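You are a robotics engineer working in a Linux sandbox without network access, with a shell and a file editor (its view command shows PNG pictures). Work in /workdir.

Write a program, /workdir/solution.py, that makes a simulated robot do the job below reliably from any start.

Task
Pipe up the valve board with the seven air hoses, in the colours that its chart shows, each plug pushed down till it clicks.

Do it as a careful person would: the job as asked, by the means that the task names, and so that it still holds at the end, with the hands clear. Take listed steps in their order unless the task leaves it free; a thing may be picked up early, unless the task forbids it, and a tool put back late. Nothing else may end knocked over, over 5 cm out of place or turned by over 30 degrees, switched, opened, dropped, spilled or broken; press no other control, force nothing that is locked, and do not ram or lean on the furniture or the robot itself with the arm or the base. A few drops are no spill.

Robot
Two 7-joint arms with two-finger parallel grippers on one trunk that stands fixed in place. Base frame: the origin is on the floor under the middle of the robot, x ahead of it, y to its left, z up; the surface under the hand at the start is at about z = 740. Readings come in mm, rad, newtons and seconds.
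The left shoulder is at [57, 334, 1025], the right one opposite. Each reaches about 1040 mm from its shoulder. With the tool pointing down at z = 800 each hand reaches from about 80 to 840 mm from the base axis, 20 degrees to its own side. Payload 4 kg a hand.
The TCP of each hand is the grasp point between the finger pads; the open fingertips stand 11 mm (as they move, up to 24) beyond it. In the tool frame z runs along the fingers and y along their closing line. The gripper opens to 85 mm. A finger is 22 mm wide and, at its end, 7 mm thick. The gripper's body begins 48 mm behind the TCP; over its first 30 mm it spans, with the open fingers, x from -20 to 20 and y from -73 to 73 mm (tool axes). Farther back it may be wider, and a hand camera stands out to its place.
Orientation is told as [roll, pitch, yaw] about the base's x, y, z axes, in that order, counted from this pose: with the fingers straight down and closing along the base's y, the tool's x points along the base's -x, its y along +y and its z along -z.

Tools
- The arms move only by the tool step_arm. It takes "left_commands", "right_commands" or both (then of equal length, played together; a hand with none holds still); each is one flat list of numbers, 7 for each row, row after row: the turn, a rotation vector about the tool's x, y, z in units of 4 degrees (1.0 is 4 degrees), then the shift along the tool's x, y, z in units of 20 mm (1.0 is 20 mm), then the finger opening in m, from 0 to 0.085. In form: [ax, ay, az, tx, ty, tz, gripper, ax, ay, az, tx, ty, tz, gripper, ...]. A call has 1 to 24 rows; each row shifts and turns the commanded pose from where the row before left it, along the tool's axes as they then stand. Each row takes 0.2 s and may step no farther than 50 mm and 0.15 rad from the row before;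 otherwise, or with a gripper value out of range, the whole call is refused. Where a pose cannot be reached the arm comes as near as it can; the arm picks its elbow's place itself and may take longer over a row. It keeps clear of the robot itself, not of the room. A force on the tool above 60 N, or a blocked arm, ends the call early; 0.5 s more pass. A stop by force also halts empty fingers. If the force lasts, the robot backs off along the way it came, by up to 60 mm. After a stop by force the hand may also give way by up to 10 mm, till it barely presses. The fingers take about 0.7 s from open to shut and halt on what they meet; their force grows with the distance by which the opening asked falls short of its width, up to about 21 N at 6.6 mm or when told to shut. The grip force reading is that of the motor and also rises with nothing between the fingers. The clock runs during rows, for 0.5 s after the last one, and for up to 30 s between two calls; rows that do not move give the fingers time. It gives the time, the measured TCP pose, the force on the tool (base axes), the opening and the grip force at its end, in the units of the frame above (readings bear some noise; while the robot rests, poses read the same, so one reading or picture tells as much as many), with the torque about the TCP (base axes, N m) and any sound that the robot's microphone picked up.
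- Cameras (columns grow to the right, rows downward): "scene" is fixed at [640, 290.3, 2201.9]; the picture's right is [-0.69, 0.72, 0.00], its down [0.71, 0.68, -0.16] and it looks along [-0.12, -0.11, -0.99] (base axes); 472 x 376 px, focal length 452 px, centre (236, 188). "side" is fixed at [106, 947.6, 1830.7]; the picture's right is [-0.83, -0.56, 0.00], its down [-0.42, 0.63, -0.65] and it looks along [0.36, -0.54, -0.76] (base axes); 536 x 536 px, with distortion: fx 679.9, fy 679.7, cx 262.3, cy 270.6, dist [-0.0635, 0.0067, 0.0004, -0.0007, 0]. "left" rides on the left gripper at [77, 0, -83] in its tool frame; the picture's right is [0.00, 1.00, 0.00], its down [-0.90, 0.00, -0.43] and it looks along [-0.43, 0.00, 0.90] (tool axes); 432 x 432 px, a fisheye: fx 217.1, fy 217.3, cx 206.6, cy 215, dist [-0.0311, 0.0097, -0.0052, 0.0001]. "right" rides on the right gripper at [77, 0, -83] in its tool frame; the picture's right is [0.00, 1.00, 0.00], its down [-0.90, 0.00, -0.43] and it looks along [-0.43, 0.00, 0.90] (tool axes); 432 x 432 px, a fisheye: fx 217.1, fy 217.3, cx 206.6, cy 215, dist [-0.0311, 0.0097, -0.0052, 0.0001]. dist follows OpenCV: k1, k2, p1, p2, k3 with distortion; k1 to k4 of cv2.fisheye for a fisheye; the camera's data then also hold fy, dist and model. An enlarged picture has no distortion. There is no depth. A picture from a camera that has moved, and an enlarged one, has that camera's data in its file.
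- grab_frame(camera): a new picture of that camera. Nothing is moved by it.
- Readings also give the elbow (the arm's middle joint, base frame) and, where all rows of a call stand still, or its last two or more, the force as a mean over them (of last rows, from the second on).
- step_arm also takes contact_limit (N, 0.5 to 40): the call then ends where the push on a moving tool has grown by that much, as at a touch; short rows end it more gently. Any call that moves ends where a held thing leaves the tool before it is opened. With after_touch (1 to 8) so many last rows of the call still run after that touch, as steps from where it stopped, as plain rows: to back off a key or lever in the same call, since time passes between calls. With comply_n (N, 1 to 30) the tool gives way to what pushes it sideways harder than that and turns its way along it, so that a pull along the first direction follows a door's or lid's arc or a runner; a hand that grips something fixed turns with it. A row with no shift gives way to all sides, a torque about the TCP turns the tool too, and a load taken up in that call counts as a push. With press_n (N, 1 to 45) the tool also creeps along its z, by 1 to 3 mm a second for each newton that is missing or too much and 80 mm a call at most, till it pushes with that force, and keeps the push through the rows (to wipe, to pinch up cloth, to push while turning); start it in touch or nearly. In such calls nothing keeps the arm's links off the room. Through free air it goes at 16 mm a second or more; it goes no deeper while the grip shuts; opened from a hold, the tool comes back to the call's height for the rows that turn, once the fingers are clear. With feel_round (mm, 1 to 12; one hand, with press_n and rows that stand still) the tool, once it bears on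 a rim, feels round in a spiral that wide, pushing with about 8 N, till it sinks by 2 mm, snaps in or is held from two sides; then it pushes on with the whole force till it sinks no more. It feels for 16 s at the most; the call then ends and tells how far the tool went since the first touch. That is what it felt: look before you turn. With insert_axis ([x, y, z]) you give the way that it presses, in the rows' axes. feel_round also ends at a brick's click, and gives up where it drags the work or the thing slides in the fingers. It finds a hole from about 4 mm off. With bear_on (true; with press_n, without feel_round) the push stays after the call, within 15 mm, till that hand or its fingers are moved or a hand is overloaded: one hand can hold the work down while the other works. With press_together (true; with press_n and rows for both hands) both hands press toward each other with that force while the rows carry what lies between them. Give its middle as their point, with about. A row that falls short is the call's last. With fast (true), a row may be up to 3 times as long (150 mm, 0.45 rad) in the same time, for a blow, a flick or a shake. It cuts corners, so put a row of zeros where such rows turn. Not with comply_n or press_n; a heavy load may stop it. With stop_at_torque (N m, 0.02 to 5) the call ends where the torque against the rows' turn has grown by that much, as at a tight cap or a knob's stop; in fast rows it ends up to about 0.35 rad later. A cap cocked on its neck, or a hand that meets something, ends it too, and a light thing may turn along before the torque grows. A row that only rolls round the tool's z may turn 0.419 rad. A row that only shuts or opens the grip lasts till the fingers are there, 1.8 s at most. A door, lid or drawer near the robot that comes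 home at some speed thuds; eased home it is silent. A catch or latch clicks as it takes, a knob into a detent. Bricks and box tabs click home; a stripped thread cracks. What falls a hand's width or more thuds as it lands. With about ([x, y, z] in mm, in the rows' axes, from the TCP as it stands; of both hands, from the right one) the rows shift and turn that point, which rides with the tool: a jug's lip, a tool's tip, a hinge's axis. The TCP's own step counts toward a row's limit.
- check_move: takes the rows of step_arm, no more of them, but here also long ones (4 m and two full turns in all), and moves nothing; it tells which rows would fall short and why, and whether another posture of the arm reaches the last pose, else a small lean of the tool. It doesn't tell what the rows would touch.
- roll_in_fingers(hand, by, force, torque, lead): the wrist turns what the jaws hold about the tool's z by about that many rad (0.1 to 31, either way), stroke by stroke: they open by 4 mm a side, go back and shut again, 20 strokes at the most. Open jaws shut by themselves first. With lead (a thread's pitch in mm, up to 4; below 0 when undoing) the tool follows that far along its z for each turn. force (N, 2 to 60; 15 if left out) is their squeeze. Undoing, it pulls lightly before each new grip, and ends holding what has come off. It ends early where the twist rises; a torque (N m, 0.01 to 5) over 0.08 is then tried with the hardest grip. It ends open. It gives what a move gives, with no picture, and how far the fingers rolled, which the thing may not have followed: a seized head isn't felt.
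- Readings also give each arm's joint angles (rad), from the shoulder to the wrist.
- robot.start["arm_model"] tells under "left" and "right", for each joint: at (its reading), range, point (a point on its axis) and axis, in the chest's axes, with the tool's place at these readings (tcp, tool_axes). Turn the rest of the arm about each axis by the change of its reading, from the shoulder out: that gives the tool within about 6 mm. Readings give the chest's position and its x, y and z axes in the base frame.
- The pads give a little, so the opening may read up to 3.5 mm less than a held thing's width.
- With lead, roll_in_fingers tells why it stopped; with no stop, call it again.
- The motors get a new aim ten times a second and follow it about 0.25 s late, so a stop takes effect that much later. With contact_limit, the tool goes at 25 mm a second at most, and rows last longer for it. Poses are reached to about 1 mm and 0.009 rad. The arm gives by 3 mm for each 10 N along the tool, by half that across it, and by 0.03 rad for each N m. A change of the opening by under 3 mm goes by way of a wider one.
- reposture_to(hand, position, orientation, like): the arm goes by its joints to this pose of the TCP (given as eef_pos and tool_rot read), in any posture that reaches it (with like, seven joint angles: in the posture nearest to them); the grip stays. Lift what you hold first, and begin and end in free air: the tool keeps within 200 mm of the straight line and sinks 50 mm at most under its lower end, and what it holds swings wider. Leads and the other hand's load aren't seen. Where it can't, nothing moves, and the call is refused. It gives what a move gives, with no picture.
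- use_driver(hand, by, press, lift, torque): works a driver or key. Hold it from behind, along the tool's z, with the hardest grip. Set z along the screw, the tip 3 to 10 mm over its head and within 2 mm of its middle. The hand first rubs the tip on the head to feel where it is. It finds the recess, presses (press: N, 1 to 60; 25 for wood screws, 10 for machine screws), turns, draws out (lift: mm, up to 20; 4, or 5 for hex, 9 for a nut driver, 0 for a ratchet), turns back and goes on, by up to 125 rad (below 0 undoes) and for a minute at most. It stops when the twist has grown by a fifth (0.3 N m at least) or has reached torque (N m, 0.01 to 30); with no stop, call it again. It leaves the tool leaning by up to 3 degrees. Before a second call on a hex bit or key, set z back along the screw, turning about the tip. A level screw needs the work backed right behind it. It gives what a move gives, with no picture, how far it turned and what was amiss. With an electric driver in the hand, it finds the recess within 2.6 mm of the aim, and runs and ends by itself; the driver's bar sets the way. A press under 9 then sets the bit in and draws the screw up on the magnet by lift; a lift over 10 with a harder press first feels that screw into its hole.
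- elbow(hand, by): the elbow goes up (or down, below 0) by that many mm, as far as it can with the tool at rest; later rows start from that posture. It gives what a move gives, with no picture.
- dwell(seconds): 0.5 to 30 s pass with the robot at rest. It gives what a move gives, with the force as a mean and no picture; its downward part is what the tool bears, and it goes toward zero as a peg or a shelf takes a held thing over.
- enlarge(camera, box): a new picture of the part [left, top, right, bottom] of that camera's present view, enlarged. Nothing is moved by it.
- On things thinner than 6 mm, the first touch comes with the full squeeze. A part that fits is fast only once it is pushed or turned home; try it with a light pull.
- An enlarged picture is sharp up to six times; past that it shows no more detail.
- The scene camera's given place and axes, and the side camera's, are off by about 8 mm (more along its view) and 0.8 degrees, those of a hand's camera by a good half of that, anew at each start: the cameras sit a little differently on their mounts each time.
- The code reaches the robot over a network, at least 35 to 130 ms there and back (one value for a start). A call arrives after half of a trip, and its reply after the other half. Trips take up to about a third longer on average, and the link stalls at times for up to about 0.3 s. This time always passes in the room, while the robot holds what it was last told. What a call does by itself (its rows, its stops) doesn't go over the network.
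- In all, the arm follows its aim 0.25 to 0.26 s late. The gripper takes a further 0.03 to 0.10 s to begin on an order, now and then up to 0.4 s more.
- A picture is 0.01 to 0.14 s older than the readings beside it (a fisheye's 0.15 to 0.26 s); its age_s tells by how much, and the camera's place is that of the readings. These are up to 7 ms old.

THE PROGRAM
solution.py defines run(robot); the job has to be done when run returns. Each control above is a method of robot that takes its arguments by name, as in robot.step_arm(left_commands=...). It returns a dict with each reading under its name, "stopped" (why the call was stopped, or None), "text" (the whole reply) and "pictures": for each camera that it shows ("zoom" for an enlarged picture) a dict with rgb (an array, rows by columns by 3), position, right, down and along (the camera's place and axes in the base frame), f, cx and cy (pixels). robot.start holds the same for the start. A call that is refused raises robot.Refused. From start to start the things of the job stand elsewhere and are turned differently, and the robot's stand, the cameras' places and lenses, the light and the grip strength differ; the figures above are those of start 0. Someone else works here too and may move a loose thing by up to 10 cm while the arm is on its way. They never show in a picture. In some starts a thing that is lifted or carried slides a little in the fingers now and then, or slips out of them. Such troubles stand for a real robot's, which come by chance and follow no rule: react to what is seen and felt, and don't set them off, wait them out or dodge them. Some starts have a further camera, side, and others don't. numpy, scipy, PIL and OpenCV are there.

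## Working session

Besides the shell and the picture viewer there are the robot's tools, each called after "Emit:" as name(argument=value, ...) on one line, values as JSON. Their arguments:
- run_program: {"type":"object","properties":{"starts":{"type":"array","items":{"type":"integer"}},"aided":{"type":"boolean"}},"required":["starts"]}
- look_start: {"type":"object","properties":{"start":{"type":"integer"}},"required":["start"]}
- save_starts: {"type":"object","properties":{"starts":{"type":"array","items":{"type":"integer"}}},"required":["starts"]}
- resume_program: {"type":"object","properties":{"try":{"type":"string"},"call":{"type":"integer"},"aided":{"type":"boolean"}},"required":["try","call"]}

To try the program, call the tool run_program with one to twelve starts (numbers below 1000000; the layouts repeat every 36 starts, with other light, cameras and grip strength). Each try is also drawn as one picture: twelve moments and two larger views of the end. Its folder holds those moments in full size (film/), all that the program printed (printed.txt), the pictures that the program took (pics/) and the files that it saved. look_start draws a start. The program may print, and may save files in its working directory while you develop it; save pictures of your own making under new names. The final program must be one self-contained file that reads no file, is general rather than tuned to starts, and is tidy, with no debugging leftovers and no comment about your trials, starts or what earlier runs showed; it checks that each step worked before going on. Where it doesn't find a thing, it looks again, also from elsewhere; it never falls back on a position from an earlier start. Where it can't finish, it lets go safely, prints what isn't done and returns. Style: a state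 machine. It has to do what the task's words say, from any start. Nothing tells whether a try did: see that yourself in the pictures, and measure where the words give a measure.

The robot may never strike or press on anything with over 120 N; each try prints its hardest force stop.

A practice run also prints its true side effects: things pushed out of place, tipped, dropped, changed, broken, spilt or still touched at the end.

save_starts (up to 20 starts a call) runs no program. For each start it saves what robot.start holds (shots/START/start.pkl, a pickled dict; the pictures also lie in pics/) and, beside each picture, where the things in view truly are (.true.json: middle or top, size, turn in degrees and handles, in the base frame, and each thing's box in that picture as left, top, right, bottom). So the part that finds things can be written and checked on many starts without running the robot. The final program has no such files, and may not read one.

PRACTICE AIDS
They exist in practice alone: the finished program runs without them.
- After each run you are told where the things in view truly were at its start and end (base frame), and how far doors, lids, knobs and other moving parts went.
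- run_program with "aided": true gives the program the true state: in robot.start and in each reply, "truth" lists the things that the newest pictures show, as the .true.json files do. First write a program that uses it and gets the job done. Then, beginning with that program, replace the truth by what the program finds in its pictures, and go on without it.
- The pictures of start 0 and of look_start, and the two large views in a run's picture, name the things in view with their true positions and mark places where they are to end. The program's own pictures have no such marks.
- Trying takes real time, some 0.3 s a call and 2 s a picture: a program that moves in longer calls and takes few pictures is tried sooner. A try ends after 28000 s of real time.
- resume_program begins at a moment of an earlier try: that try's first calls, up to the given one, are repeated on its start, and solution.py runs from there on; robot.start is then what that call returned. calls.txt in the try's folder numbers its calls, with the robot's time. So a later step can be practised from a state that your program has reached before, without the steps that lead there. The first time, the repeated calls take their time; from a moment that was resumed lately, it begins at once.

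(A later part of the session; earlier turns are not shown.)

```bash
cd /workdir && cat src/f_job*
```

```text
class Job:
    """The state machine: each state is a method that returns the next one.

    A plug can only be pushed home in the slanted grasp, and that is only to be had in the air. So one hand lifts a hose
    by a plug, the other takes the plug that hangs down, they change places, and the first takes its plug anew.
    """

    def __init__(self, robot):
        self.robot = robot
        self.arms = Arms(robot)
        self.board = self.planner = None
        self.calibrated = False
        self.seated, self.skipped = set(), set()
        self.line = None  # the line of the chart that is in work
        self.held = {}  # for each hand that holds a plug: where the plug is in its tool frame
        self.fit = []  # the hands whose grasp is fit for pushing in, the upper one first
        self.hand = self.hose = self.plug = self.view = None  # what the next state works with
        self.yaws = {}  # for each hand: its yaw while it carries a plug upright
        self.missed = []  # places where a lying plug was not got
        self.shunned = {}  # for a port: the yaws at which a plug did not go in
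        self.failed = None  # the state that did not work last
        self.troubles = self.failed_takes = 0

    def run(self):
        state = self.decide
        while state:
            self.note("state", state.__name__)
            try:
                state = state()
            except SETBACKS as trouble:
                print("Trouble in %s: %s" % (state.__name__, trouble))
                self.note("TROUBLE", trouble)
                self.failed, state = state, self.recover

    def note(self, *words):
        pass

    # What is done and what is held

    @property
    def valve_hand(self):
        return self.line[3]

    @property
    def anchored(self):
        """Whether the hose in work is plugged into its valve."""
        return self.line is not None and self.line[0] in self.seated

    @property
    def port(self):
        """The name of the port that is to be plugged next."""
        return self.line[self.anchored]

    def waiting(self):
        """The lines of the chart that are not begun."""
        return [line for line in CHART if line[0] not in self.seated | self.skipped]

    def has_plug(self, hand):
        return 11 < self.arms.opening(hand) < 15

    def check_holding(self):
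        for hand in self.held:
            if not self.has_plug(hand):
                raise Trouble("the %s hand has no plug in its fingers" % hand)

    def nose(self, hand):
        return self.held[hand].from_tool(self.arms.measured(hand)).nose

    def view_of_plug(self, hand, camera, half):
        """What a camera shows of the plug in a hand, in that hand's frame."""
        view = self.arms.look(camera, self.arms.point(hand, self.held[hand].middle), half)
        return view.in_frame(self.arms.measured(hand))

    def look_in_hand(self, hand):
        """Where a hand's camera sees its plug."""
        return fit_held(self.view_of_plug(hand, hand, 50), self.held[hand])

    def check_from_side(self, hand):
        """The other hand's camera tells what a hand's own hardly shows: how deep and how slanted its plug sits."""
        own, side = self.view_of_plug(hand, hand, 50), self.view_of_plug(hand, OTHER[hand], 36)
        self.note("side", hand, own, side)

    def check_sliding(self, hand):
        """Looks where a plug is in the fingers, and goes by that if it has moved there or has missed its port before."""
        before, now = self.held[hand], self.look_in_hand(hand)
        moved = length(now.middle - before.middle) > 3 or abs(now.slant - before.slant) > 7
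        if now.score > 0.55 and (moved or self.port in self.shunned):
            self.held[hand] = now.centred()
        self.note("in hand", hand, "MOVED" if moved else "", now)

    # Poses and moves

    def side_pose(self, hand, x, y, z, pitch, yaw):
        """A pose in the board's frame, given for the left hand and mirrored for the right."""
        return self.arms.drawn_in(hand, pose(self.board.to_base([x, SIDE[hand] * y, z]), pitch, SIDE[hand] * yaw))

    def station_yaw(self, hand):
        return SIDE[self.valve_hand] * (VALVE_YAW if hand == self.valve_hand else CYLINDER_YAW)

    def holding_pose(self, hand, higher=0.0):
        """The pose in which a hand lets the free plug hang at the station; after a miss it turns the hose a little."""
        held, yaw = self.held[hand], self.station_yaw(hand)
        pitch = -held.slant
        if held.slant > 60:
            pitch, yaw = HOLDING_PITCH, yaw - SIDE[self.valve_hand] * 180
        q = pose(np.zeros(3), pitch, yaw + SIDE[hand] * (0, 15, 28)[self.failed_takes % 3])
        return shifted(q, STATION * [1, SIDE[self.valve_hand], 1] + higher * UP - dangling(held, q).nose)

    def upright(self, hand, nose):
        return upright_pose(self.held[hand], nose, self.yaws[hand])

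    def carry(self, speed, **ways):
        """Follows waypoints as far as the arms reach, and checks that no plug was lost on the way."""
        self.arms.go(speed, **{hand: [self.arms.drawn_in(hand, q) for q in way] for hand, way in ways.items()})
        self.check_holding()

    def rest(self, hand, stand=0):
        """Brings an empty hand to one of three stands from which it overlooks the table at its side."""
        x, y, yaw = ((-130, 390, 90), (-190, 330, 115), (-70, 360, 65))[stand % 3]
        q = self.side_pose(hand, x, y, TRAVEL_Z, -5, yaw)
        if self.arms.aim[hand][2] < TRAVEL_Z - 20:
            self.arms.go(**{hand: self.arms.drawn_in(hand, at_height(self.arms.aim[hand], TRAVEL_Z))})
        self.arms.swing(hand, q)

    def close_on(self, hand, plug):
        self.arms.set_grip(hand, 0)
        self.held[hand] = plug.to_tool(self.arms.measured(hand)).centred()
        self.check_holding()

    def let_go(self, hand, opening, back=0.0):
        self.arms.set_grip(hand, opening)
        self.held.pop(hand, None)
        self.fit = [other for other in self.fit if other != hand]
        if back:
            self.arms.move(120, **{hand: self.arms.drawn_in(hand, drawn_back(self.arms.aim[hand], back))})

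    # Looking for hoses

    def survey(self, hand):
        """Looks over the table at one hand's side: gives the view and the loose hoses, with which lie on which."""
        arms, side = self.arms, SIDE[hand]
        self.rest(hand, self.troubles)
        view = arms.look(hand)
        self.planner.note_chart(view, side)

        def hidden(grid):
            x, y, _ = np.moveaxis(self.board.to_board(grid), 2, 0)
            behind = x > np.where(np.abs(y) < 200, 50, self.planner.chart_edge[side])
            return self.board.covers(grid) | behind | (x < TABLE_FRONT) | (np.abs(y) > 590) | ~view.past_fingers(grid)

        middle = self.board.to_base([-130, side * 340, 0])[:2]
        hoses = find_hoses(view, [plug for colour in COLOURS for plug in find_plugs(view, colour, middle, hidden)])
        for a, b in itertools.combinations(hoses, 2):
            alike = a.colour == b.colour
            for i, j in () if alike and len(a.plugs + b.plugs) < 4 else crossings(a, b)[:4]:
                near = arms.look(hand, a.line[i], 36)
                under = unbroken(near, a, i) < unbroken(near, b, j)
                a.weave.append((i, under or alike, b))
                b.weave.append((j, not under or alike, a))
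        self.note("survey", hand, self.planner.chart_edge, [(h.colour, len(h.plugs), "".join("OU"[int(u)] for _, u, _ in sorted(h.weave, key=lambda c: c[0]))) for h in hoses])
        return view, hoses

    def comes_to_rest(self, hand, plug):
        """Watches a hanging plug for a while; tells whether it has stopped swinging."""
        last = self.arms.look(hand, plug.middle, 90)
        for _ in range(6):
            self.arms.wait(1.2)
            views = [self.arms.look(hand, plug.middle, 90) for _ in range(2)]
            motion, last = max(np.sum(novelty(view, last) > 0.2) for view in views), views[-1]
            self.note("motion", motion)
            if motion < 200:
                return True
        return False

    def calm(self, hand, plug):
        """Stills a swinging plug between the nearly shut fingers, and comes back."""
        back, way = self.arms.aim[hand], way_in(taking_pose(plug, self.station_yaw(hand), SLANTED.slant))
        self.arms.grip[hand] = 85.0
        self.carry(100, **{hand: way})
        self.arms.set_grip(hand, 20)
        self.arms.wait(2.0)
        self.arms.grip[hand] = 60.0
        self.carry(70, **{hand: way[::-1] + [back]})

    def lifting_place(self):
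        """Where a picked plug goes first: straight up, or over what pins its hose, which must not drop off the table."""
        if not self.hose.pinned_at():
            return np.r_[self.arms.aim[self.hand][:2], CROSSING_Z]
        x, y, _ = self.board.to_board(np.mean(self.hose.pinned_at(), axis=0))
        return self.board.to_base([max(x, TABLE_FRONT + 175), np.clip(y, -400, 400), CROSSING_Z])

    def was_missed(self, plug):
        return sum(length(place - plug.middle) < 15 for place in self.missed)

    def picking_cost(self, hand, view, hose, plug):
        """Small for a plug that is clearly seen, easy to take and whose hose comes free of the others."""
        doubt = 50 * max(0.7 - plug.score, 0) + 150 * (len(hose.plugs) < 2) + 100 * self.was_missed(plug)
        tangle = 600 * hose.burdened(plug) + 50 * hose.extra_tangle(plug) - 40 * bool(hose.weave)
        return self.planner.best_grasp(hand, plug)[0] + 300 * clutter(view, self.board, plug) + doubt + tangle

    # States

    def decide(self):
        """Chooses the next step from what the hands hold and what is plugged in."""
        if not self.calibrated:
            return self.locate_board
        if self.line and self.troubles > 9 or self.anchored and not self.fit:
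            return self.lay_down if self.held else self.skip_line
        if self.anchored:
            return self.bring_to_cylinder
        if not self.held:
            return self.find_plug if self.waiting() else self.finish
        if self.failed_takes > 3 or not all(map(self.has_plug, self.held)):
            return self.lay_down
        if len(self.held) == 1:
            return self.hang
        return self.bring_to_valve if self.fit == [OTHER[self.valve_hand], self.valve_hand] else self.change_places

    def locate_board(self):
        arms = self.arms
        for hand in HANDS if self.troubles else ():
            arms.travel(hand, pose([380 + 60 * (self.troubles % 3), SIDE[hand] * 200, 1100], 0, SIDE[hand] * 30), TRAVEL_Z)
        board, match = find_board([arms.look(hand) for hand in HANDS])
        self.note("board", board.origin, board.yaw, match)
        if match < 0.5:
            raise Trouble("the board is not seen")
        self.board, self.planner = board, Planner(arms, board, self.seated)
        arms.wall_y = board.origin[1] + WALL_Y
        for hand in sorted(HANDS, key=lambda hand: -SIDE[hand] * arms.aim[hand][1]):
            self.rest(hand)
        return self.calibrate

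    def calibrate(self):
        """Each hand looks at the ports from three sides; that gives the board's place and how its camera sits."""
        arms, boards = self.arms, []
        for hand in HANDS:
            sightings = []
            for x, y, z, pitch, yaw in ((-170, 50, 930, 0, 170), (-100, 0, 895, 50, 90), (-40, 30, 930, -20, 40)):
                q = self.side_pose(hand, x, y, z, pitch, yaw)
                q[5] += arms.bearing(hand, q) if pitch < 0 else 0
                arms.travel(hand, arms.drawn_in(hand, q), 890)
                view = arms.look(hand)
                holes = {port: find_hole(view, self.board.port(port), 15) for port in PORTS}
                sightings += [(view, port, pixel) for port, pixel in holes.items() if pixel is not None]
            self.rest(hand)
            if len(sightings) < 12:
                raise Trouble("too few ports are seen")
            board, arms.mount[hand], error = fit_board_and_mount(sightings, self.board)
            self.note("calibration", hand, len(sightings), board.origin, board.yaw, arms.mount[hand][0], error)
            if error > 3:
                raise Trouble("the ports that are seen do not fit the board")
            boards.append(np.r_[board.origin[:2], board.yaw, board.origin[2]])
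        if length(boards[0] - boards[1]) > 5:
            raise Trouble("the two hands see the board at different places")
        self.board = self.planner.board = Board(*np.mean(boards, axis=0))
        self.calibrated, self.troubles = True, 0
        return self.decide

    def find_plug(self):
        """Chooses the next line and a plug for it: inner ports first, and of crossed hoses the one that comes out best."""
        waiting, options = self.waiting(), []
        self.line, self.failed_takes = waiting[0], 0
        self.rest(OTHER[self.valve_hand])
        for hand in (self.valve_hand, OTHER[self.valve_hand]):
            view, hoses = self.survey(hand)
            for hose, (rank, line) in itertools.product(hoses, enumerate(waiting)):
                for plug in hose.plugs if hose.colour == line[2] else ():
                    cost = self.picking_cost(hand, view, hose, plug) + 200 * (hand != line[3])
                    cost += 30 * rank + sum(300 for inner in waiting[:rank] if inner[3] == line[3])
                    options.append((cost, line, hand, hose, plug, view))
            best = min(options, key=lambda option: option[0], default=[np.inf])
            if best[0] < 120:
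                break
        if best[0] == np.inf:
            raise Trouble("no plug is found to take")
        _, self.line, self.hand, self.hose, self.plug, self.view = best
        self.note("way", round(best[0]), self.line[0], self.plug, self.hand, clutter(self.view, self.board, self.plug))
        return self.spread if self.was_missed(self.plug) and self.troubles < 7 and self.failed != self.spread else self.pick

    def spread(self):
        """Pinches a hose behind its plug and draws it aside, so that the plug comes clear of what lies beside it."""
        arms, hand, plug, pinches, drags = self.arms, self.hand, self.plug, [], []
        line = self.hose.line_from(plug)
        for i in range(13, 40, 2):
            way = unit((line[i - 1] - line[i + 1]) * [1, 1, 0])
            piece = Plug(plug.colour, np.r_[line[i, :2], TABLE_Z + 2] + way * BODY_LENGTH / 2, way)
            cost, roll = self.planner.best_grasp(hand, piece)
            cost += 400 * clutter(self.view, self.board, piece) + 4 * i
            pinches.append((cost, self.planner.grasp_pose(hand, piece, roll)))
        for distance, way in itertools.product((40, 70), map(heading, range(0, 360, 30))):
            swept = sum(k * clutter(self.view, self.board, plug.shifted(k * distance * way)) for k in (0.33, 0.67, 1))
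            x, y, _ = self.board.to_board(line + distance * way).T
            stray = np.max([TABLE_FRONT + 50 - x, x - 40, 215 - np.abs(y), np.abs(y) - 540, 0 * x], axis=0)
< truncated lines 296-318 >
..._pose(hand, plug, roll)

        def above(height, shift=0.0):
            q = self.planner.grasp_pose(hand, plug.shifted(shift * plug.level), roll)
            return shifted(on_turn(q, planned[5]), height * UP)

        aside = unit(np.cross(UP, plug.axis))
        aside *= np.sign(aside @ (arms.shoulder[hand] - plug.nose))
        arms.grip[hand] = 21.0
        arms.travel(hand, arms.drawn_in(hand, shifted(planned, 85 * UP + 65 * aside)), 900)
        views = [arms.look(hand, plug.middle, 60)]
        sight = (self.view.position - plug.middle) / (self.view.position - plug.middle)[2]
        guesses = [plug.dipped(dip).shifted(sight * rise) for rise, dip in ((0, 0), (4, 15), (10, 0), (14, 20), (25, 30))]
        self.missed.append(plug.middle)
        plug = fit_lying(views, guesses, spread=(20, 20, 5), lean=0.1).grounded(self.board, views[-1].position)
        self.note("first look", plug)
        if plug.score < 0.5:
            raise Trouble("the plug is not where it lay")
        shift = next((shift for shift in landings(views[0], self.board, plug) if self.planner.room(above(0, shift)) > -3), 0)
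        arms.go(**{hand: [above(60), above(30)]})
        views.append(arms.look(hand, plug.middle))
        plug = fit_lying(views, [plug, plug.dipped(0).grounded(self.board, views[0].position)])
        plug = plug.grounded(self.board, views[-1].position)
        self.note("second look", plug)
        if plug.score < 0.4:
            raise Trouble("the two looks at the plug disagree")
        arms.go(100, **{hand: above(15, shift)})
        arms.settle(hand, above(15, shift))
        arms.move(options={"contact_limit": 6}, **{hand: above(0, shift)})
        self.note("down", shift, arms.measured(hand) - above(0, shift), arms.force(hand), bool(arms.reading["stopped"]))
        if arms.measured(hand)[2] > above(5, shift)[2]:
            raise Trouble("a finger has come down on something")
        if abs(shift) > 6:
            slide = (3 * np.sign(shift) - shift) * plug.level
            arms.move(options={"contact_limit": 5}, **{hand: shifted(arms.aim[hand], slide)})
            self.note("slid", arms.measured(hand) - above(0), arms.force(hand), bool(arms.reading["stopped"]))
        self.close_on(hand, plug)
        self.carry(120, **{hand: [shifted(arms.aim[hand], 50 * UP), np.r_[self.lifting_place(), arms.aim[hand][3:]]]})
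        self.missed.pop()
        return self.decide

    def hang(self):
        """Lifts the held plug till the other one hangs free and any hose lifted along has slid off; then to the station."""
        arms, (holder,) = self.arms, self.held
        hoisted = arms.drawn_in(holder, self.holding_pose(holder, HOISTED))
        if arms.aim[holder][2] < hoisted[2] - 120:
            self.rest(OTHER[holder])
            arms.swing(holder, self.planner.best_hoist(holder, np.r_[arms.aim[holder][:2], hoisted[2:]]))
        arms.swing(holder, hoisted)
        self.check_holding()
        return self.take

    def change_places(self):
        """The lower hand goes up with its plug and the upper one comes down past it; unless that sits well, it lets go."""
        arms = self.arms
        giver, holder = sorted(HANDS, key=lambda hand: -arms.aim[hand][2])
        start, yaw = dict(arms.aim), self.station_yaw(giver)
        end = {holder: self.holding_pose(holder, HOISTED)}
        place = dangling(self.held[holder], end[holder]).nose + 25 * UP - 20 * heading(yaw)
        apart = unit(heading(self.station_yaw(holder)) - heading(yaw))
        rolls = self.held[giver].slant > 60
        end[giver] = pose(place, -min(self.held[giver].slant, HOLDING_PITCH), yaw, self.held[giver].nose)
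        ways = {holder: [], giver: []}
        for share in np.linspace(0, 1, 13)[1:]:
            for hand, out in ((holder, -90), (giver, 130)):
                ways[hand].append(shifted(start[hand] + share * (end[hand] - start[hand]), out * np.sin(np.pi * share) * apart))
            if rolls:
                ways[giver][-1] = rolled(ways[giver][-1], start[giver], end[giver], share)
        self.carry(160, **ways)
        if giver in self.fit:
            self.fit = [holder, giver]
            return self.decide
        self.let_go(giver, 45, back=60)
        return self.take

    def take(self):
        """The free hand looks from two sides at the station, before and after the free plug is let down to it."""
        arms, (holder,) = self.arms, self.held
        hand, lowered = OTHER[holder], self.holding_pose(holder)
        expected, befores = dangling(self.held[holder], lowered), []
        looks = viewing_poses(expected, self.station_yaw(hand))[::-SIDE[hand]]
        self.failed_takes += 1
        arms.grip[hand] = 60.0
        arms.swing(hand, looks[0])
        for q in looks:
            self.carry(150, **{hand: [q]})
            befores.append(arms.look(hand, expected.middle, 90))
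        self.carry(50, **{holder: [lowered]})
        if not self.comes_to_rest(hand, expected):
            self.calm(hand, expected)
            self.comes_to_rest(hand, expected)
        second = arms.look(hand, expected.middle, 90)
        self.carry(150, **{hand: [looks[0]]})
        self.hand, self.plug = hand, find_hanging([arms.look(hand, expected.middle, 90), second], befores, expected)
        self.note("expected", expected)
        self.note("taker sees", self.plug)
        if self.plug.score < 0.45:
            raise Trouble("no plug is seen to hang at the station")
        return self.grip_hanging

    def grip_hanging(self):
        """Shuts the fingers on the hanging plug and checks how it sits; after a miss the hand leans farther off the hose."""
        arms, hand, plug = self.arms, self.hand, self.plug
        q = taking_pose(plug, self.station_yaw(hand), SLANTED.slant + (2 if self.failed_takes < 2 else 7))
        if abs(plug.to_tool(q).axis[1]) > 0.15 or self.planner.strain(hand, q) == np.inf:
            raise Trouble("the plug does not hang well for taking")
        arms.grip[hand] = 32.0
        self.carry(120, **{hand: way_in(q)[:-1]})
        self.carry(60, **{hand: [q]})
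        arms.settle(hand, q)
        self.close_on(hand, plug)
        seen = self.look_in_hand(hand)
        self.note("in hand", hand, "expected", self.held[hand])
        self.note("in hand", hand, "taken", seen)
        self.held[hand] = seen.centred()
        if seen.score < 0.55 or length(seen.middle - SLANTED.middle) > 4.5 or not 19 < seen.slant < 43:
            raise Trouble("the plug does not sit well in the fingers")
        self.fit.append(hand)
        self.failed_takes = 0
        self.carry(80, **{hand: [shifted(arms.aim[hand], 30 * UP)]})
        return self.decide

    def bring_to_valve(self):
        """Brings the lower plug over its valve while the other hand holds the hose up and away."""
        hand, other, name = self.valve_hand, OTHER[self.valve_hand], self.line[0]
        port = self.board.port(name)
        yaw = self.planner.best_insertion(hand, self.held[hand], name, SIDE[hand] * 270, self.shunned.get(name, ()))
        escort, other_yaw = self.planner.best_escort(hand, name, yaw)
        self.hand, self.yaws = hand, {hand: yaw, other: other_yaw}
        self.note("line", name, hand, round(yaw), round(other_yaw), escort)

        def ways(*places):
            return {hand: [self.upright(hand, place) for place in places],
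                    other: [self.upright(other, place + escort) for place in places]}

        self.carry(160, **ways(*(np.r_[place[:2], CROSSING_Z] for place in (self.nose(hand), port))))
        self.check_from_side(hand)
        self.carry(100, **ways(port + 20 * UP))
        self.check_sliding(hand)
        return self.enter

    def bring_to_cylinder(self):
        (hand,) = self.fit
        self.hand, name = hand, self.line[1]
        port = self.board.port(name)
        q = self.planner.best_side_view(OTHER[hand], self.nose(hand), self.arms.aim[hand])
        if q is not None:
            self.arms.travel(OTHER[hand], q, TRAVEL_Z)
            self.check_from_side(hand)
        self.rest(OTHER[hand])
        toward_valve = azimuth(self.board.port(self.line[0]) - port)
        self.yaws[hand] = self.planner.best_insertion(hand, self.held[hand], name, toward_valve, self.shunned.get(name, ()),
                                                      self.arms.aim[OTHER[hand]])
        self.note("cylinder", name, round(self.yaws[hand]), round(toward_valve))
        self.carry(140, **{hand: [self.upright(hand, port + 150 * UP)]})
        self.carry(80, **{hand: [self.upright(hand, port + 20 * UP)]})
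        self.check_sliding(hand)
        return self.enter

    def enter(self):
        """Sets the plug's tip into its port, by feel where it meets the rim; a hose over the port is brushed aside."""
        arms, hand, name = self.arms, self.hand, self.port
        port = self.board.port(name)
        self.shunned.setdefault(name, []).append(self.yaws[hand])
        for brushing in (None, 180, 90):
            if brushing:
                side = port + 18 * heading(self.yaws[hand] + brushing)
                self.carry(40, **{hand: [shifted(arms.aim[hand], (port + 25 * UP - self.nose(hand)) * UP)]})
                self.check_sliding(hand)
                places = side + 25 * UP, side + 14 * UP, 1.5 * port - 0.5 * side + 14 * UP, port + 15 * UP
                self.carry(40, **{hand: [self.upright(hand, place) for place in places]})
            arms.settle(hand, self.upright(hand, port + 16 * UP), within=0.5)
            arms.move(options={"contact_limit": 3}, **{hand: self.upright(hand, port + 4 * UP)})
            self.note("entered", name, self.nose(hand) - port, arms.force(hand), bool(arms.reading["stopped"]))
            touch = self.nose(hand)[2] - port[2]
            if touch > 8:
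                arms.feel_down(hand, 6, 6)
                self.note("felt", name, self.nose(hand) - port)
            self.check_holding()
            off = self.nose(hand) - port
            if "snap" in arms.heard or off[2] < max(8.5, touch - 5) and length(off[:2]) < 6:
                return self.push_home
        raise Trouble("the plug does not find " + name)

    def push_home(self):
        """Pushes the plug down till it clicks; where it binds, tilts it a little about its tip and pushes again."""
        arms, hand, name = self.arms, self.hand, self.port
        port, start, tip = self.board.port(name), arms.measured(hand), self.held[hand].at(TIP_LENGTH)
        pivot, inward = arms.point(hand, tip), unit((arms.shoulder[hand] - port) * [1, 1, 0])
        for tilt in (0, 7, -7):
            if tilt and "snap" not in arms.heard:
                arms.move(20, **{hand: [start, pose(pivot, start[4] + tilt, start[5], tip, start[3])]})
            if "snap" not in arms.heard:
                way = 4 * inward + (port - 15 * UP - self.nose(hand)) * UP
                arms.move(options={"contact_limit": 24}, **{hand: shifted(arms.measured(hand), way)})
                self.note("pushed", name, tilt, self.nose(hand) - port, arms.heard, arms.force(hand))
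            if "snap" in arms.heard:
                self.seated.add(name)
                self.troubles, self.missed, self.failed = 0, [], None
                self.line = None if name == self.line[1] else self.line
                return self.release
        raise Trouble("the plug does not click into " + name)

    def release(self):
        arms, hand = self.arms, self.hand
        arms.move(**{hand: arms.measured(hand)})
        self.let_go(hand, 24)
        back = shifted(drawn_back(arms.aim[hand], 70), -15 * heading(arms.aim[hand][5]))
        arms.go(50, **{hand: arms.drawn_in(hand, drawn_back(arms.aim[hand], 30))})
        arms.go(50, options={"contact_limit": 4}, **{hand: [arms.drawn_in(hand, q) for q in (back, at_height(back, TRAVEL_Z))]})
        return self.decide

    def lay_down(self):
        """Lays the hose on the table at a hand's side, or its free end beside its valve, and lets go of it."""
        arms = self.arms
        if len(self.held) == 2:
            self.let_go(min(HANDS, key=lambda hand: arms.aim[hand][2]), 45, back=60)
        (hand,) = self.held
        self.rest(OTHER[hand])
        if not self.anchored:
            over = self.side_pose(hand, -170, 340, 1150, 0, 180)
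            arms.swing(hand, self.planner.best_hoist(hand, np.r_[over[:2], arms.aim[hand][2:]]))
            arms.swing(hand, over)
            arms.go(120, **{hand: self.side_pose(hand, -50, 340, 830, 0, 180)})
        arms.move(options={"contact_limit": 3}, **{hand: at_height(arms.aim[hand], TABLE_Z + (90 if self.anchored else 30))})
        self.let_go(hand, 45, back=60)
        return self.decide

    def skip_line(self):
        self.skipped.add(self.line[0])
        self.line, self.troubles, self.missed = None, 0, []
        return self.decide

    def recover(self):
        """Takes stock of the hands after a step that did not work, and brings them up into free air."""
        arms = self.arms
        self.troubles += 1
        if self.troubles > 14 or self.troubles > 3 and not self.calibrated:
            return self.finish
        if "other arm" in arms.reading["text"]:
            arms.part()
        for hand in list(self.held):
            if not 0.7 < arms.opening(hand) < 15:
                self.let_go(hand, 45, back=60)
        self.fit = [hand for hand in self.fit if self.has_plug(hand)]
        for hand in set(HANDS) - set(self.held):
            if arms.aim[hand][2] < TRAVEL_Z - 20:
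                arms.go(100, **{hand: arms.drawn_in(hand, drawn_back(arms.aim[hand], 50))})
        heights = sorted(arms.aim[hand][2] for hand in self.held)
        rise = max((least - z for least, z in zip((TRAVEL_Z, HANGING_Z), heights)), default=0)
        rise = min(rise, HANGING_Z - max(heights, default=0))
        if rise > 20:
            arms.move(100, **{hand: arms.drawn_in(hand, shifted(arms.aim[hand], rise * UP)) for hand in self.held})
        first_miss = self.failed in (self.enter, self.push_home) and len(self.shunned[self.port]) % 2
        if len(self.held) == 2 and not first_miss:
            self.let_go(min(HANDS, key=lambda hand: (self.has_plug(hand), arms.aim[hand][2])), 45, back=60)
        return self.decide

    def finish(self):
        for hand in HANDS if self.board else ():
            try:
                if hand in self.held:
                    self.let_go(hand, 45, back=45)
                self.rest(hand)
            except SETBACKS as trouble:
                print("The %s hand could not be drawn clear: %s" % (hand, trouble))
        self.note("peek")
        missing = [port for line in CHART for port in line[:2] if port not in self.seated]
        print("Not plugged in: " + ", ".join(missing) if missing else "All fourteen plugs have clicked into their ports.")
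        if self.arms.popped:
            print("Not done: a plug was heard to come out of its port again.")
        return None


def run(robot):
    Job(robot).run()
```

```bash
cd /workdir && cat src/c_held.py && sed -n 292,320p src/f_job.py && cat dev/hooks.py && cat dev/ed.py
```

```text
# The edges of a plug that is seen from behind or aside. Rims: station and radius. Sides: two stations and a radius.
RIMS = ((11.6, 2.9), (-0.6, 6.6), (-26.7, 6.0), (-28.3, 5.9), (-28.1, 3.7), (-34.7, 3.35))
SIDES = ((4, 10, 3.5), (-6, -2, 6.25), (-26, -15, 6.0), (-34, -30, 3.55))
LIGHTER_BEHIND = np.array([0, 0, 1, 0, 0, 1] + [0] * 8)  # the edges whose side toward the hose is the lighter one
WHOLE_PLUG = np.array([0.6, 1.5, 0.7, 0.7, 0.7, 1.5] + [0.35] * 8)  # the edges' weights in a look between the fingers
PLUG_FRONT = np.array([1.0, 1.5, 0, 0, 0, 0, 1.0, 1.0, 0.7, 0.7, 0, 0, 0, 0])  # and in a look past one of them


def plug_edges():
    """Points along the edges and their normals, each as station, way toward the camera and way aside."""
    angles, zero = np.linspace(-1.1, 1.1, 9), np.zeros(9)
    edges = [(np.c_[zero + s, r * np.cos(angles), r * np.sin(angles)], np.c_[zero + 1, zero, zero]) for s, r in RIMS]
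    edges += [(np.c_[np.linspace(a, b, 9), zero + r * r / 130, zero + sign * r], np.c_[zero, zero, zero + sign])
              for a, b, r in SIDES for sign in (-1, 1)]
    return np.array(edges).swapaxes(0, 1).reshape(2, -1, 3)


def edge_steps(view, image, noses, axes, gap):
    """For each of many places of a plug: how far an image's channels drop across each edge, outward or toward the tip."""
    points, normals = plug_edges()
    image = cv2.GaussianBlur(image, (0, 0), 0.6 * gap * view.f / length(noses.mean(axis=0) - view.position))
    aside = unit(np.cross(axes, view.position - noses))
    frames = np.stack([axes, np.cross(aside, axes), aside], axis=1)
    rear, front = (view.sample(image, view.project(noses[:, None] + (points + k * normals) @ frames)) for k in (-gap, gap))
    return (rear - front).reshape(len(noses), len(points) // 9, 9, -1).mean(axis=2)


def edge_scores(steps, weights):
    """How well places of a plug explain a picture's edges, from the steps in its three channels."""
    sizes = np.linalg.norm(steps, axis=2) * (steps.sum(axis=2) * LIGHTER_BEHIND >= 0)
    return sizes / (sizes + 0.12) @ weights / weights.sum()


def log_picture(rgb):
    return np.log(rgb.astype(np.float32) + 20)


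def surprise(off, usual):
    return 0.02 * np.log1p((off / usual) ** 2)


def best_place(held, ways, grid, rate, firmness):
    """Seeks a held plug's best rated place over a grid of shifts along three ways and changes of slant, then more finely."""
    chance = np.random.default_rng(0)

    def places(x):
        slants = (held.slant + x[:, 3]) * DEG
        axes = np.c_[np.sin(slants), np.zeros(len(x)), np.cos(slants)]
        return held.middle + x[:, :3] @ ways + axes * BODY_LENGTH / 2, axes

    def doubt(noses, axes):
        shifts = noses - axes * BODY_LENGTH / 2 - held.middle
        along = shifts @ held.axis
        across = np.linalg.norm(shifts - along[:, None] * held.axis, axis=1)
        turned = np.linalg.norm(axes - held.axis, axis=1) / DEG
        return firmness * np.log1p(np.square([along / 1.5, across / 0.7, turned / 4])).sum(axis=0)

    x = np.array(list(itertools.product(*grid)), float)
    x = x[np.argsort(doubt(*places(x)))[:12000]]
    for gap, kept in ((0.35, 60), (0.25, 20), (0.2, 5), (0.2, 1)):
        scores = rate(*places(x), gap)
        order = np.argsort(doubt(*places(x)) - scores)[:kept]
        best = x[order]
        scatter = chance.normal(size=(kept, 2400 // kept, 4)) * np.array([0.6, 4, 0.6, 3]) * gap
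        x = np.vstack([best, (best[:, None] + scatter).reshape(-1, 4)])
    (nose,), (axis,) = places(best)
    return Plug(held.colour, nose, axis, float(scores[order[0]]))


def fit_held(view, held):
    """The plug in a hand's own picture, where it may have slid along itself or turned since it was last seen."""
    def rate(noses, axes, gap):
        return edge_scores(edge_steps(view, log_picture(view.rgb), noses, axes, gap), WHOLE_PLUG)

    sight = unit((held.middle - view.position) * [1, 0, 1])
    ways = np.array([sight[::-1] * [1, 0, -1], sight, [0, 1, 0]])
    return best_place(held, ways, (0.35 * np.arange(-30, 31), range(-12, 13, 3), [0], range(-30, 31, 2)), rate, 0.02)


def fit_from_side(view, held):
    """The plug in the other hand's picture, where its tip and the coloured front of its body stand out beyond the fingers."""
    def rate(noses, axes, gap):
        aside = unit(np.cross(axes, view.position - noses))
        spots = np.stack([noses - 1.7 * axes + x * aside + y * np.cross(aside, axes) for x, y in ((-4, 5), (0, 6), (4, 5))], 1)
        tint = np.minimum(view.sample(likeness(view.rgb, held.colour), view.project(spots)) / 0.4, 1).mean(axis=1)
        return edge_scores(edge_steps(view, log_picture(view.rgb), noses, axes, gap), PLUG_FRONT) * (0.3 + 0.7 * tint)

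    ways, steps = np.array([held.axis, held.axis[::-1] * [1, 0, -1], [0, 0, 0]]), 0.7 * np.arange(-12, 13)
    return best_place(held, ways, (steps, steps, [0], range(-24, 49, 4)), rate, 0.004)
        for distance, way in itertools.product((40, 70), map(heading, range(0, 360, 30))):
            swept = sum(k * clutter(self.view, self.board, plug.shifted(k * distance * way)) for k in (0.33, 0.67, 1))
            x, y, _ = self.board.to_board(line + distance * way).T
            stray = np.max([TABLE_FRONT + 50 - x, x - 40, 215 - np.abs(y), np.abs(y) - 540, 0 * x], axis=0)
            drags.append((300 * swept + 60 * abs(way @ plug.axis) + 0.5 * distance + 2 * stray.max(), distance * way))
        (cost, q), (_, drag) = (min(options, key=lambda option: option[0]) for options in (pinches, drags))
        self.note("spread", cost, q, drag)
        if cost == np.inf:
            raise Trouble("the hose cannot be reached")
        self.troubles += 1
        arms.grip[hand] = 18.0
        arms.travel(hand, shifted(q, 14 * UP), 900)
        arms.move(options={"contact_limit": 6}, **{hand: q})
        arms.set_grip(hand, 0)
        pinched = arms.opening(hand) > 0.7
        if pinched:
            arms.go(60, **{hand: [arms.drawn_in(hand, shifted(q, by)) for by in (12 * UP, drag + 12 * UP, drag + 7 * UP)]})
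        self.let_go(hand, 18, back=60)
        if not pinched:
            raise Trouble("the hose was missed")
        return self.decide

    def pick(self):
        """Looks closely at a lying plug from two places and takes it by its body, sliding onto it past a neighbour."""
        arms, hand, plug = self.arms, self.hand, self.plug
        roll = self.planner.best_grasp(hand, plug)[1]
        planned = self.planner.grasp_pose(hand, plug, roll)

        def above(height, shift=0.0):


import pickle as _pk, time as _tm, traceback as _tb
np.set_printoptions(linewidth=200,suppress=True,precision=1)
class Logged:
    def __init__(s,robot):
        s._r=robot; s.start=robot.start; s.Refused=robot.Refused; s.log=[('start',{},robot.start)]; s.t0=_tm.time(); s.f=open('notes.txt','w'); s.clock=0; s.truth=None; s.npic=0; s.samples=[]
    def __getattr__(s,name):
        def f(**k):
            r=getattr(s._r,name)(**k); s.log.append((name,k,r)); s.clock=r.get('clock',s.clock); s.truth=r.get('truth',s.truth)
            for l in r['text'].split('\n'):
                if 'heard' in l or 'out of reach' in l or 'first touch' in l: s.write('   >>',l[:260])
            if r['stopped'] and 'as much as was asked' not in r['stopped']: s.write('   STOP',r['stopped'][:200])
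            for h in HANDS:
                if h+'_wrist_force' in r and length(r[h+'_wrist_force'])>6: s.write('   force',h,r[h+'_wrist_force'])
            return r
        return f
    def write(s,*w): print('%3d %5.1f %4.0f'%(len(s.log)-1,s.clock,_tm.time()-s.t0),*w,file=s.f,flush=True)
    def save(s): _pk.dump(s.log,open('log.pkl','wb')); _pk.dump(s.samples,open('samples.pkl','wb'))
Plug.__repr__=lambda p:'<%s %s az%.0f dip%.0f sl%.0f s%.2f%s>'%(p.colour,p.nose,azimuth(p.axis),p.dip,p.slant,p.score,'') if length(p.nose)<100 else '<%s %s az%.0f dip%.0f s%.2f%s>'%(p.colour,p.nose,azimuth(p.axis),p.dip,p.score,'')
def _note(self,*w):
    R=self.robot; extra=[]
    if w[0]=='peek':
        p=SCENE or R._r.start['pictures'].get('scene')
        if p:
            d=(self.board.to_base([-70,0,820])-p['position'])@np.column_stack([p[k] for k in('right','down','along')]); u,v=(np.array([p['cx'],p['cy']])+p['f']*d[:2]/d[2]).astype(int).tolist()
            R.enlarge(camera='scene',box=[u-80,v-80,u+80,v+80])
        return
    if w[0]=='side':
        h=w[1]; p=self.held[h]; q=self.arms.measured(h); c=p.from_tool(q).at(-11.5)
        T=[t for t in R.truth or [] if 'plug' in t['name'] and length(t['centre']-c)<20]
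        R.samples.append(dict(call=len(R.log)-1,hand=h,port=self.port,q=q,held=(p.colour,p.nose,p.axis),truth=T[0] if T else None,views=[v.__dict__ for v in w[2:4]]))
        w=('side',h,*w[4:],(T[0]['centre']-c)@tool_axes(q[3:]) if T else '')
    if w[0] in('in hand','second look','taker sees') and R.truth:
        p=w[-1]; h=w[1] if w[0]=='in hand' else None
        if h: p=p.from_tool(self.arms.measured(h))
        T=[t for t in R.truth if t['name']==p.colour+' hose plug']
        if T:
            t=min(T,key=lambda t:length(t['centre']-p.at(-11.5))); d=t['centre']-p.at(-11.5)
            if h: d=d@tool_axes(self.arms.measured(h)[3:])
            if length(d)<40: extra=['| T-e',d,'tilt %d/%d'%(t['tilt'],round(90-p.dip))]
    R.write(*[round(x,2) if isinstance(x,float) else x for x in w],*extra)
    if w[0]=='state': R.states.append((len(R.log)-1,w[1],_pk.dumps(_enc(self))))
Job.note=_note
Arms.note=lambda s,*w:s.robot.write(*w)
def _enc(o):
    if isinstance(o,(Job,Arms,Planner,Board,Plug)):
        return {'__c':type(o).__name__,'d':{k:_enc(v) for k,v in o.__dict__.items() if k not in('robot','mate','reading','linkage','view','hose') and not callable(v) and not (isinstance(o,Planner) and k in('arms','board'))}}
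    if isinstance(o,dict): return {k:_enc(v) for k,v in o.items()}
    if isinstance(o,(list,tuple)): return type(o)(_enc(v) for v in o)
    return o
def _dec(o):
    if isinstance(o,dict) and '__c' in o:
        x=object.__new__(globals()[o['__c']]); x.mate=None; x.curl=0; x.__dict__.update({k:_dec(v) for k,v in o['d'].items()}); return x
    if isinstance(o,dict): return {k:_dec(v) for k,v in o.items()}
    if isinstance(o,(list,tuple)): return type(o)(_dec(v) for v in o)
    return o
RESUME=SCENE=None
#RESUME
def run(robot):
    robot=Logged(robot); robot.states=[]
    try:
        if RESUME:
            import base64
            all_=_pk.loads(base64.b64decode(RESUME)); name,blob,start=all_[min(all_,key=lambda c:abs(c-robot.start.get('clock',0)))]; globals()['SCENE']=start['pictures'].get('scene'); real=robot.start; robot.start=start; job=Job(robot)
            old=_dec(_pk.loads(blob)); job.arms.__dict__.update(old.arms.__dict__); old.arms=job.arms
            job.planner=Planner(job.arms,old.board,old.seated); job.planner.__dict__.update(old.planner.__dict__); old.planner=job.planner; job.planner.seated=old.seated
            job.__dict__.update(old.__dict__); job.arms.reading=real if 'left_eef_pos' in real else robot.dwell(seconds=0.5)
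            first=[getattr(job,name)]; dec=job.decide
            def decide(): return first.pop() if first else dec()
            job.decide=decide; job.run()
        else: Job(robot).run()
    except SystemExit: pass
    except Exception: robot.write(_tb.format_exc()); print('CRASH',_tb.format_exc()[-300:])
    finally: robot.save(); _pk.dump(robot.states,open('states.pkl','wb'))
def sub(f,a,b,n=1):
    f='/workdir/src/'+f; t=open(f).read(); assert a in t,(f,a); open(f,'w').write(t.replace(a,b,n))
def between(f,a,b,new):
    f='/workdir/src/'+f; t=open(f).read(); i=t.index(a); j=t.index(b,i) if b else len(t); open(f,'w').write(t[:i]+new+t[j:])
```

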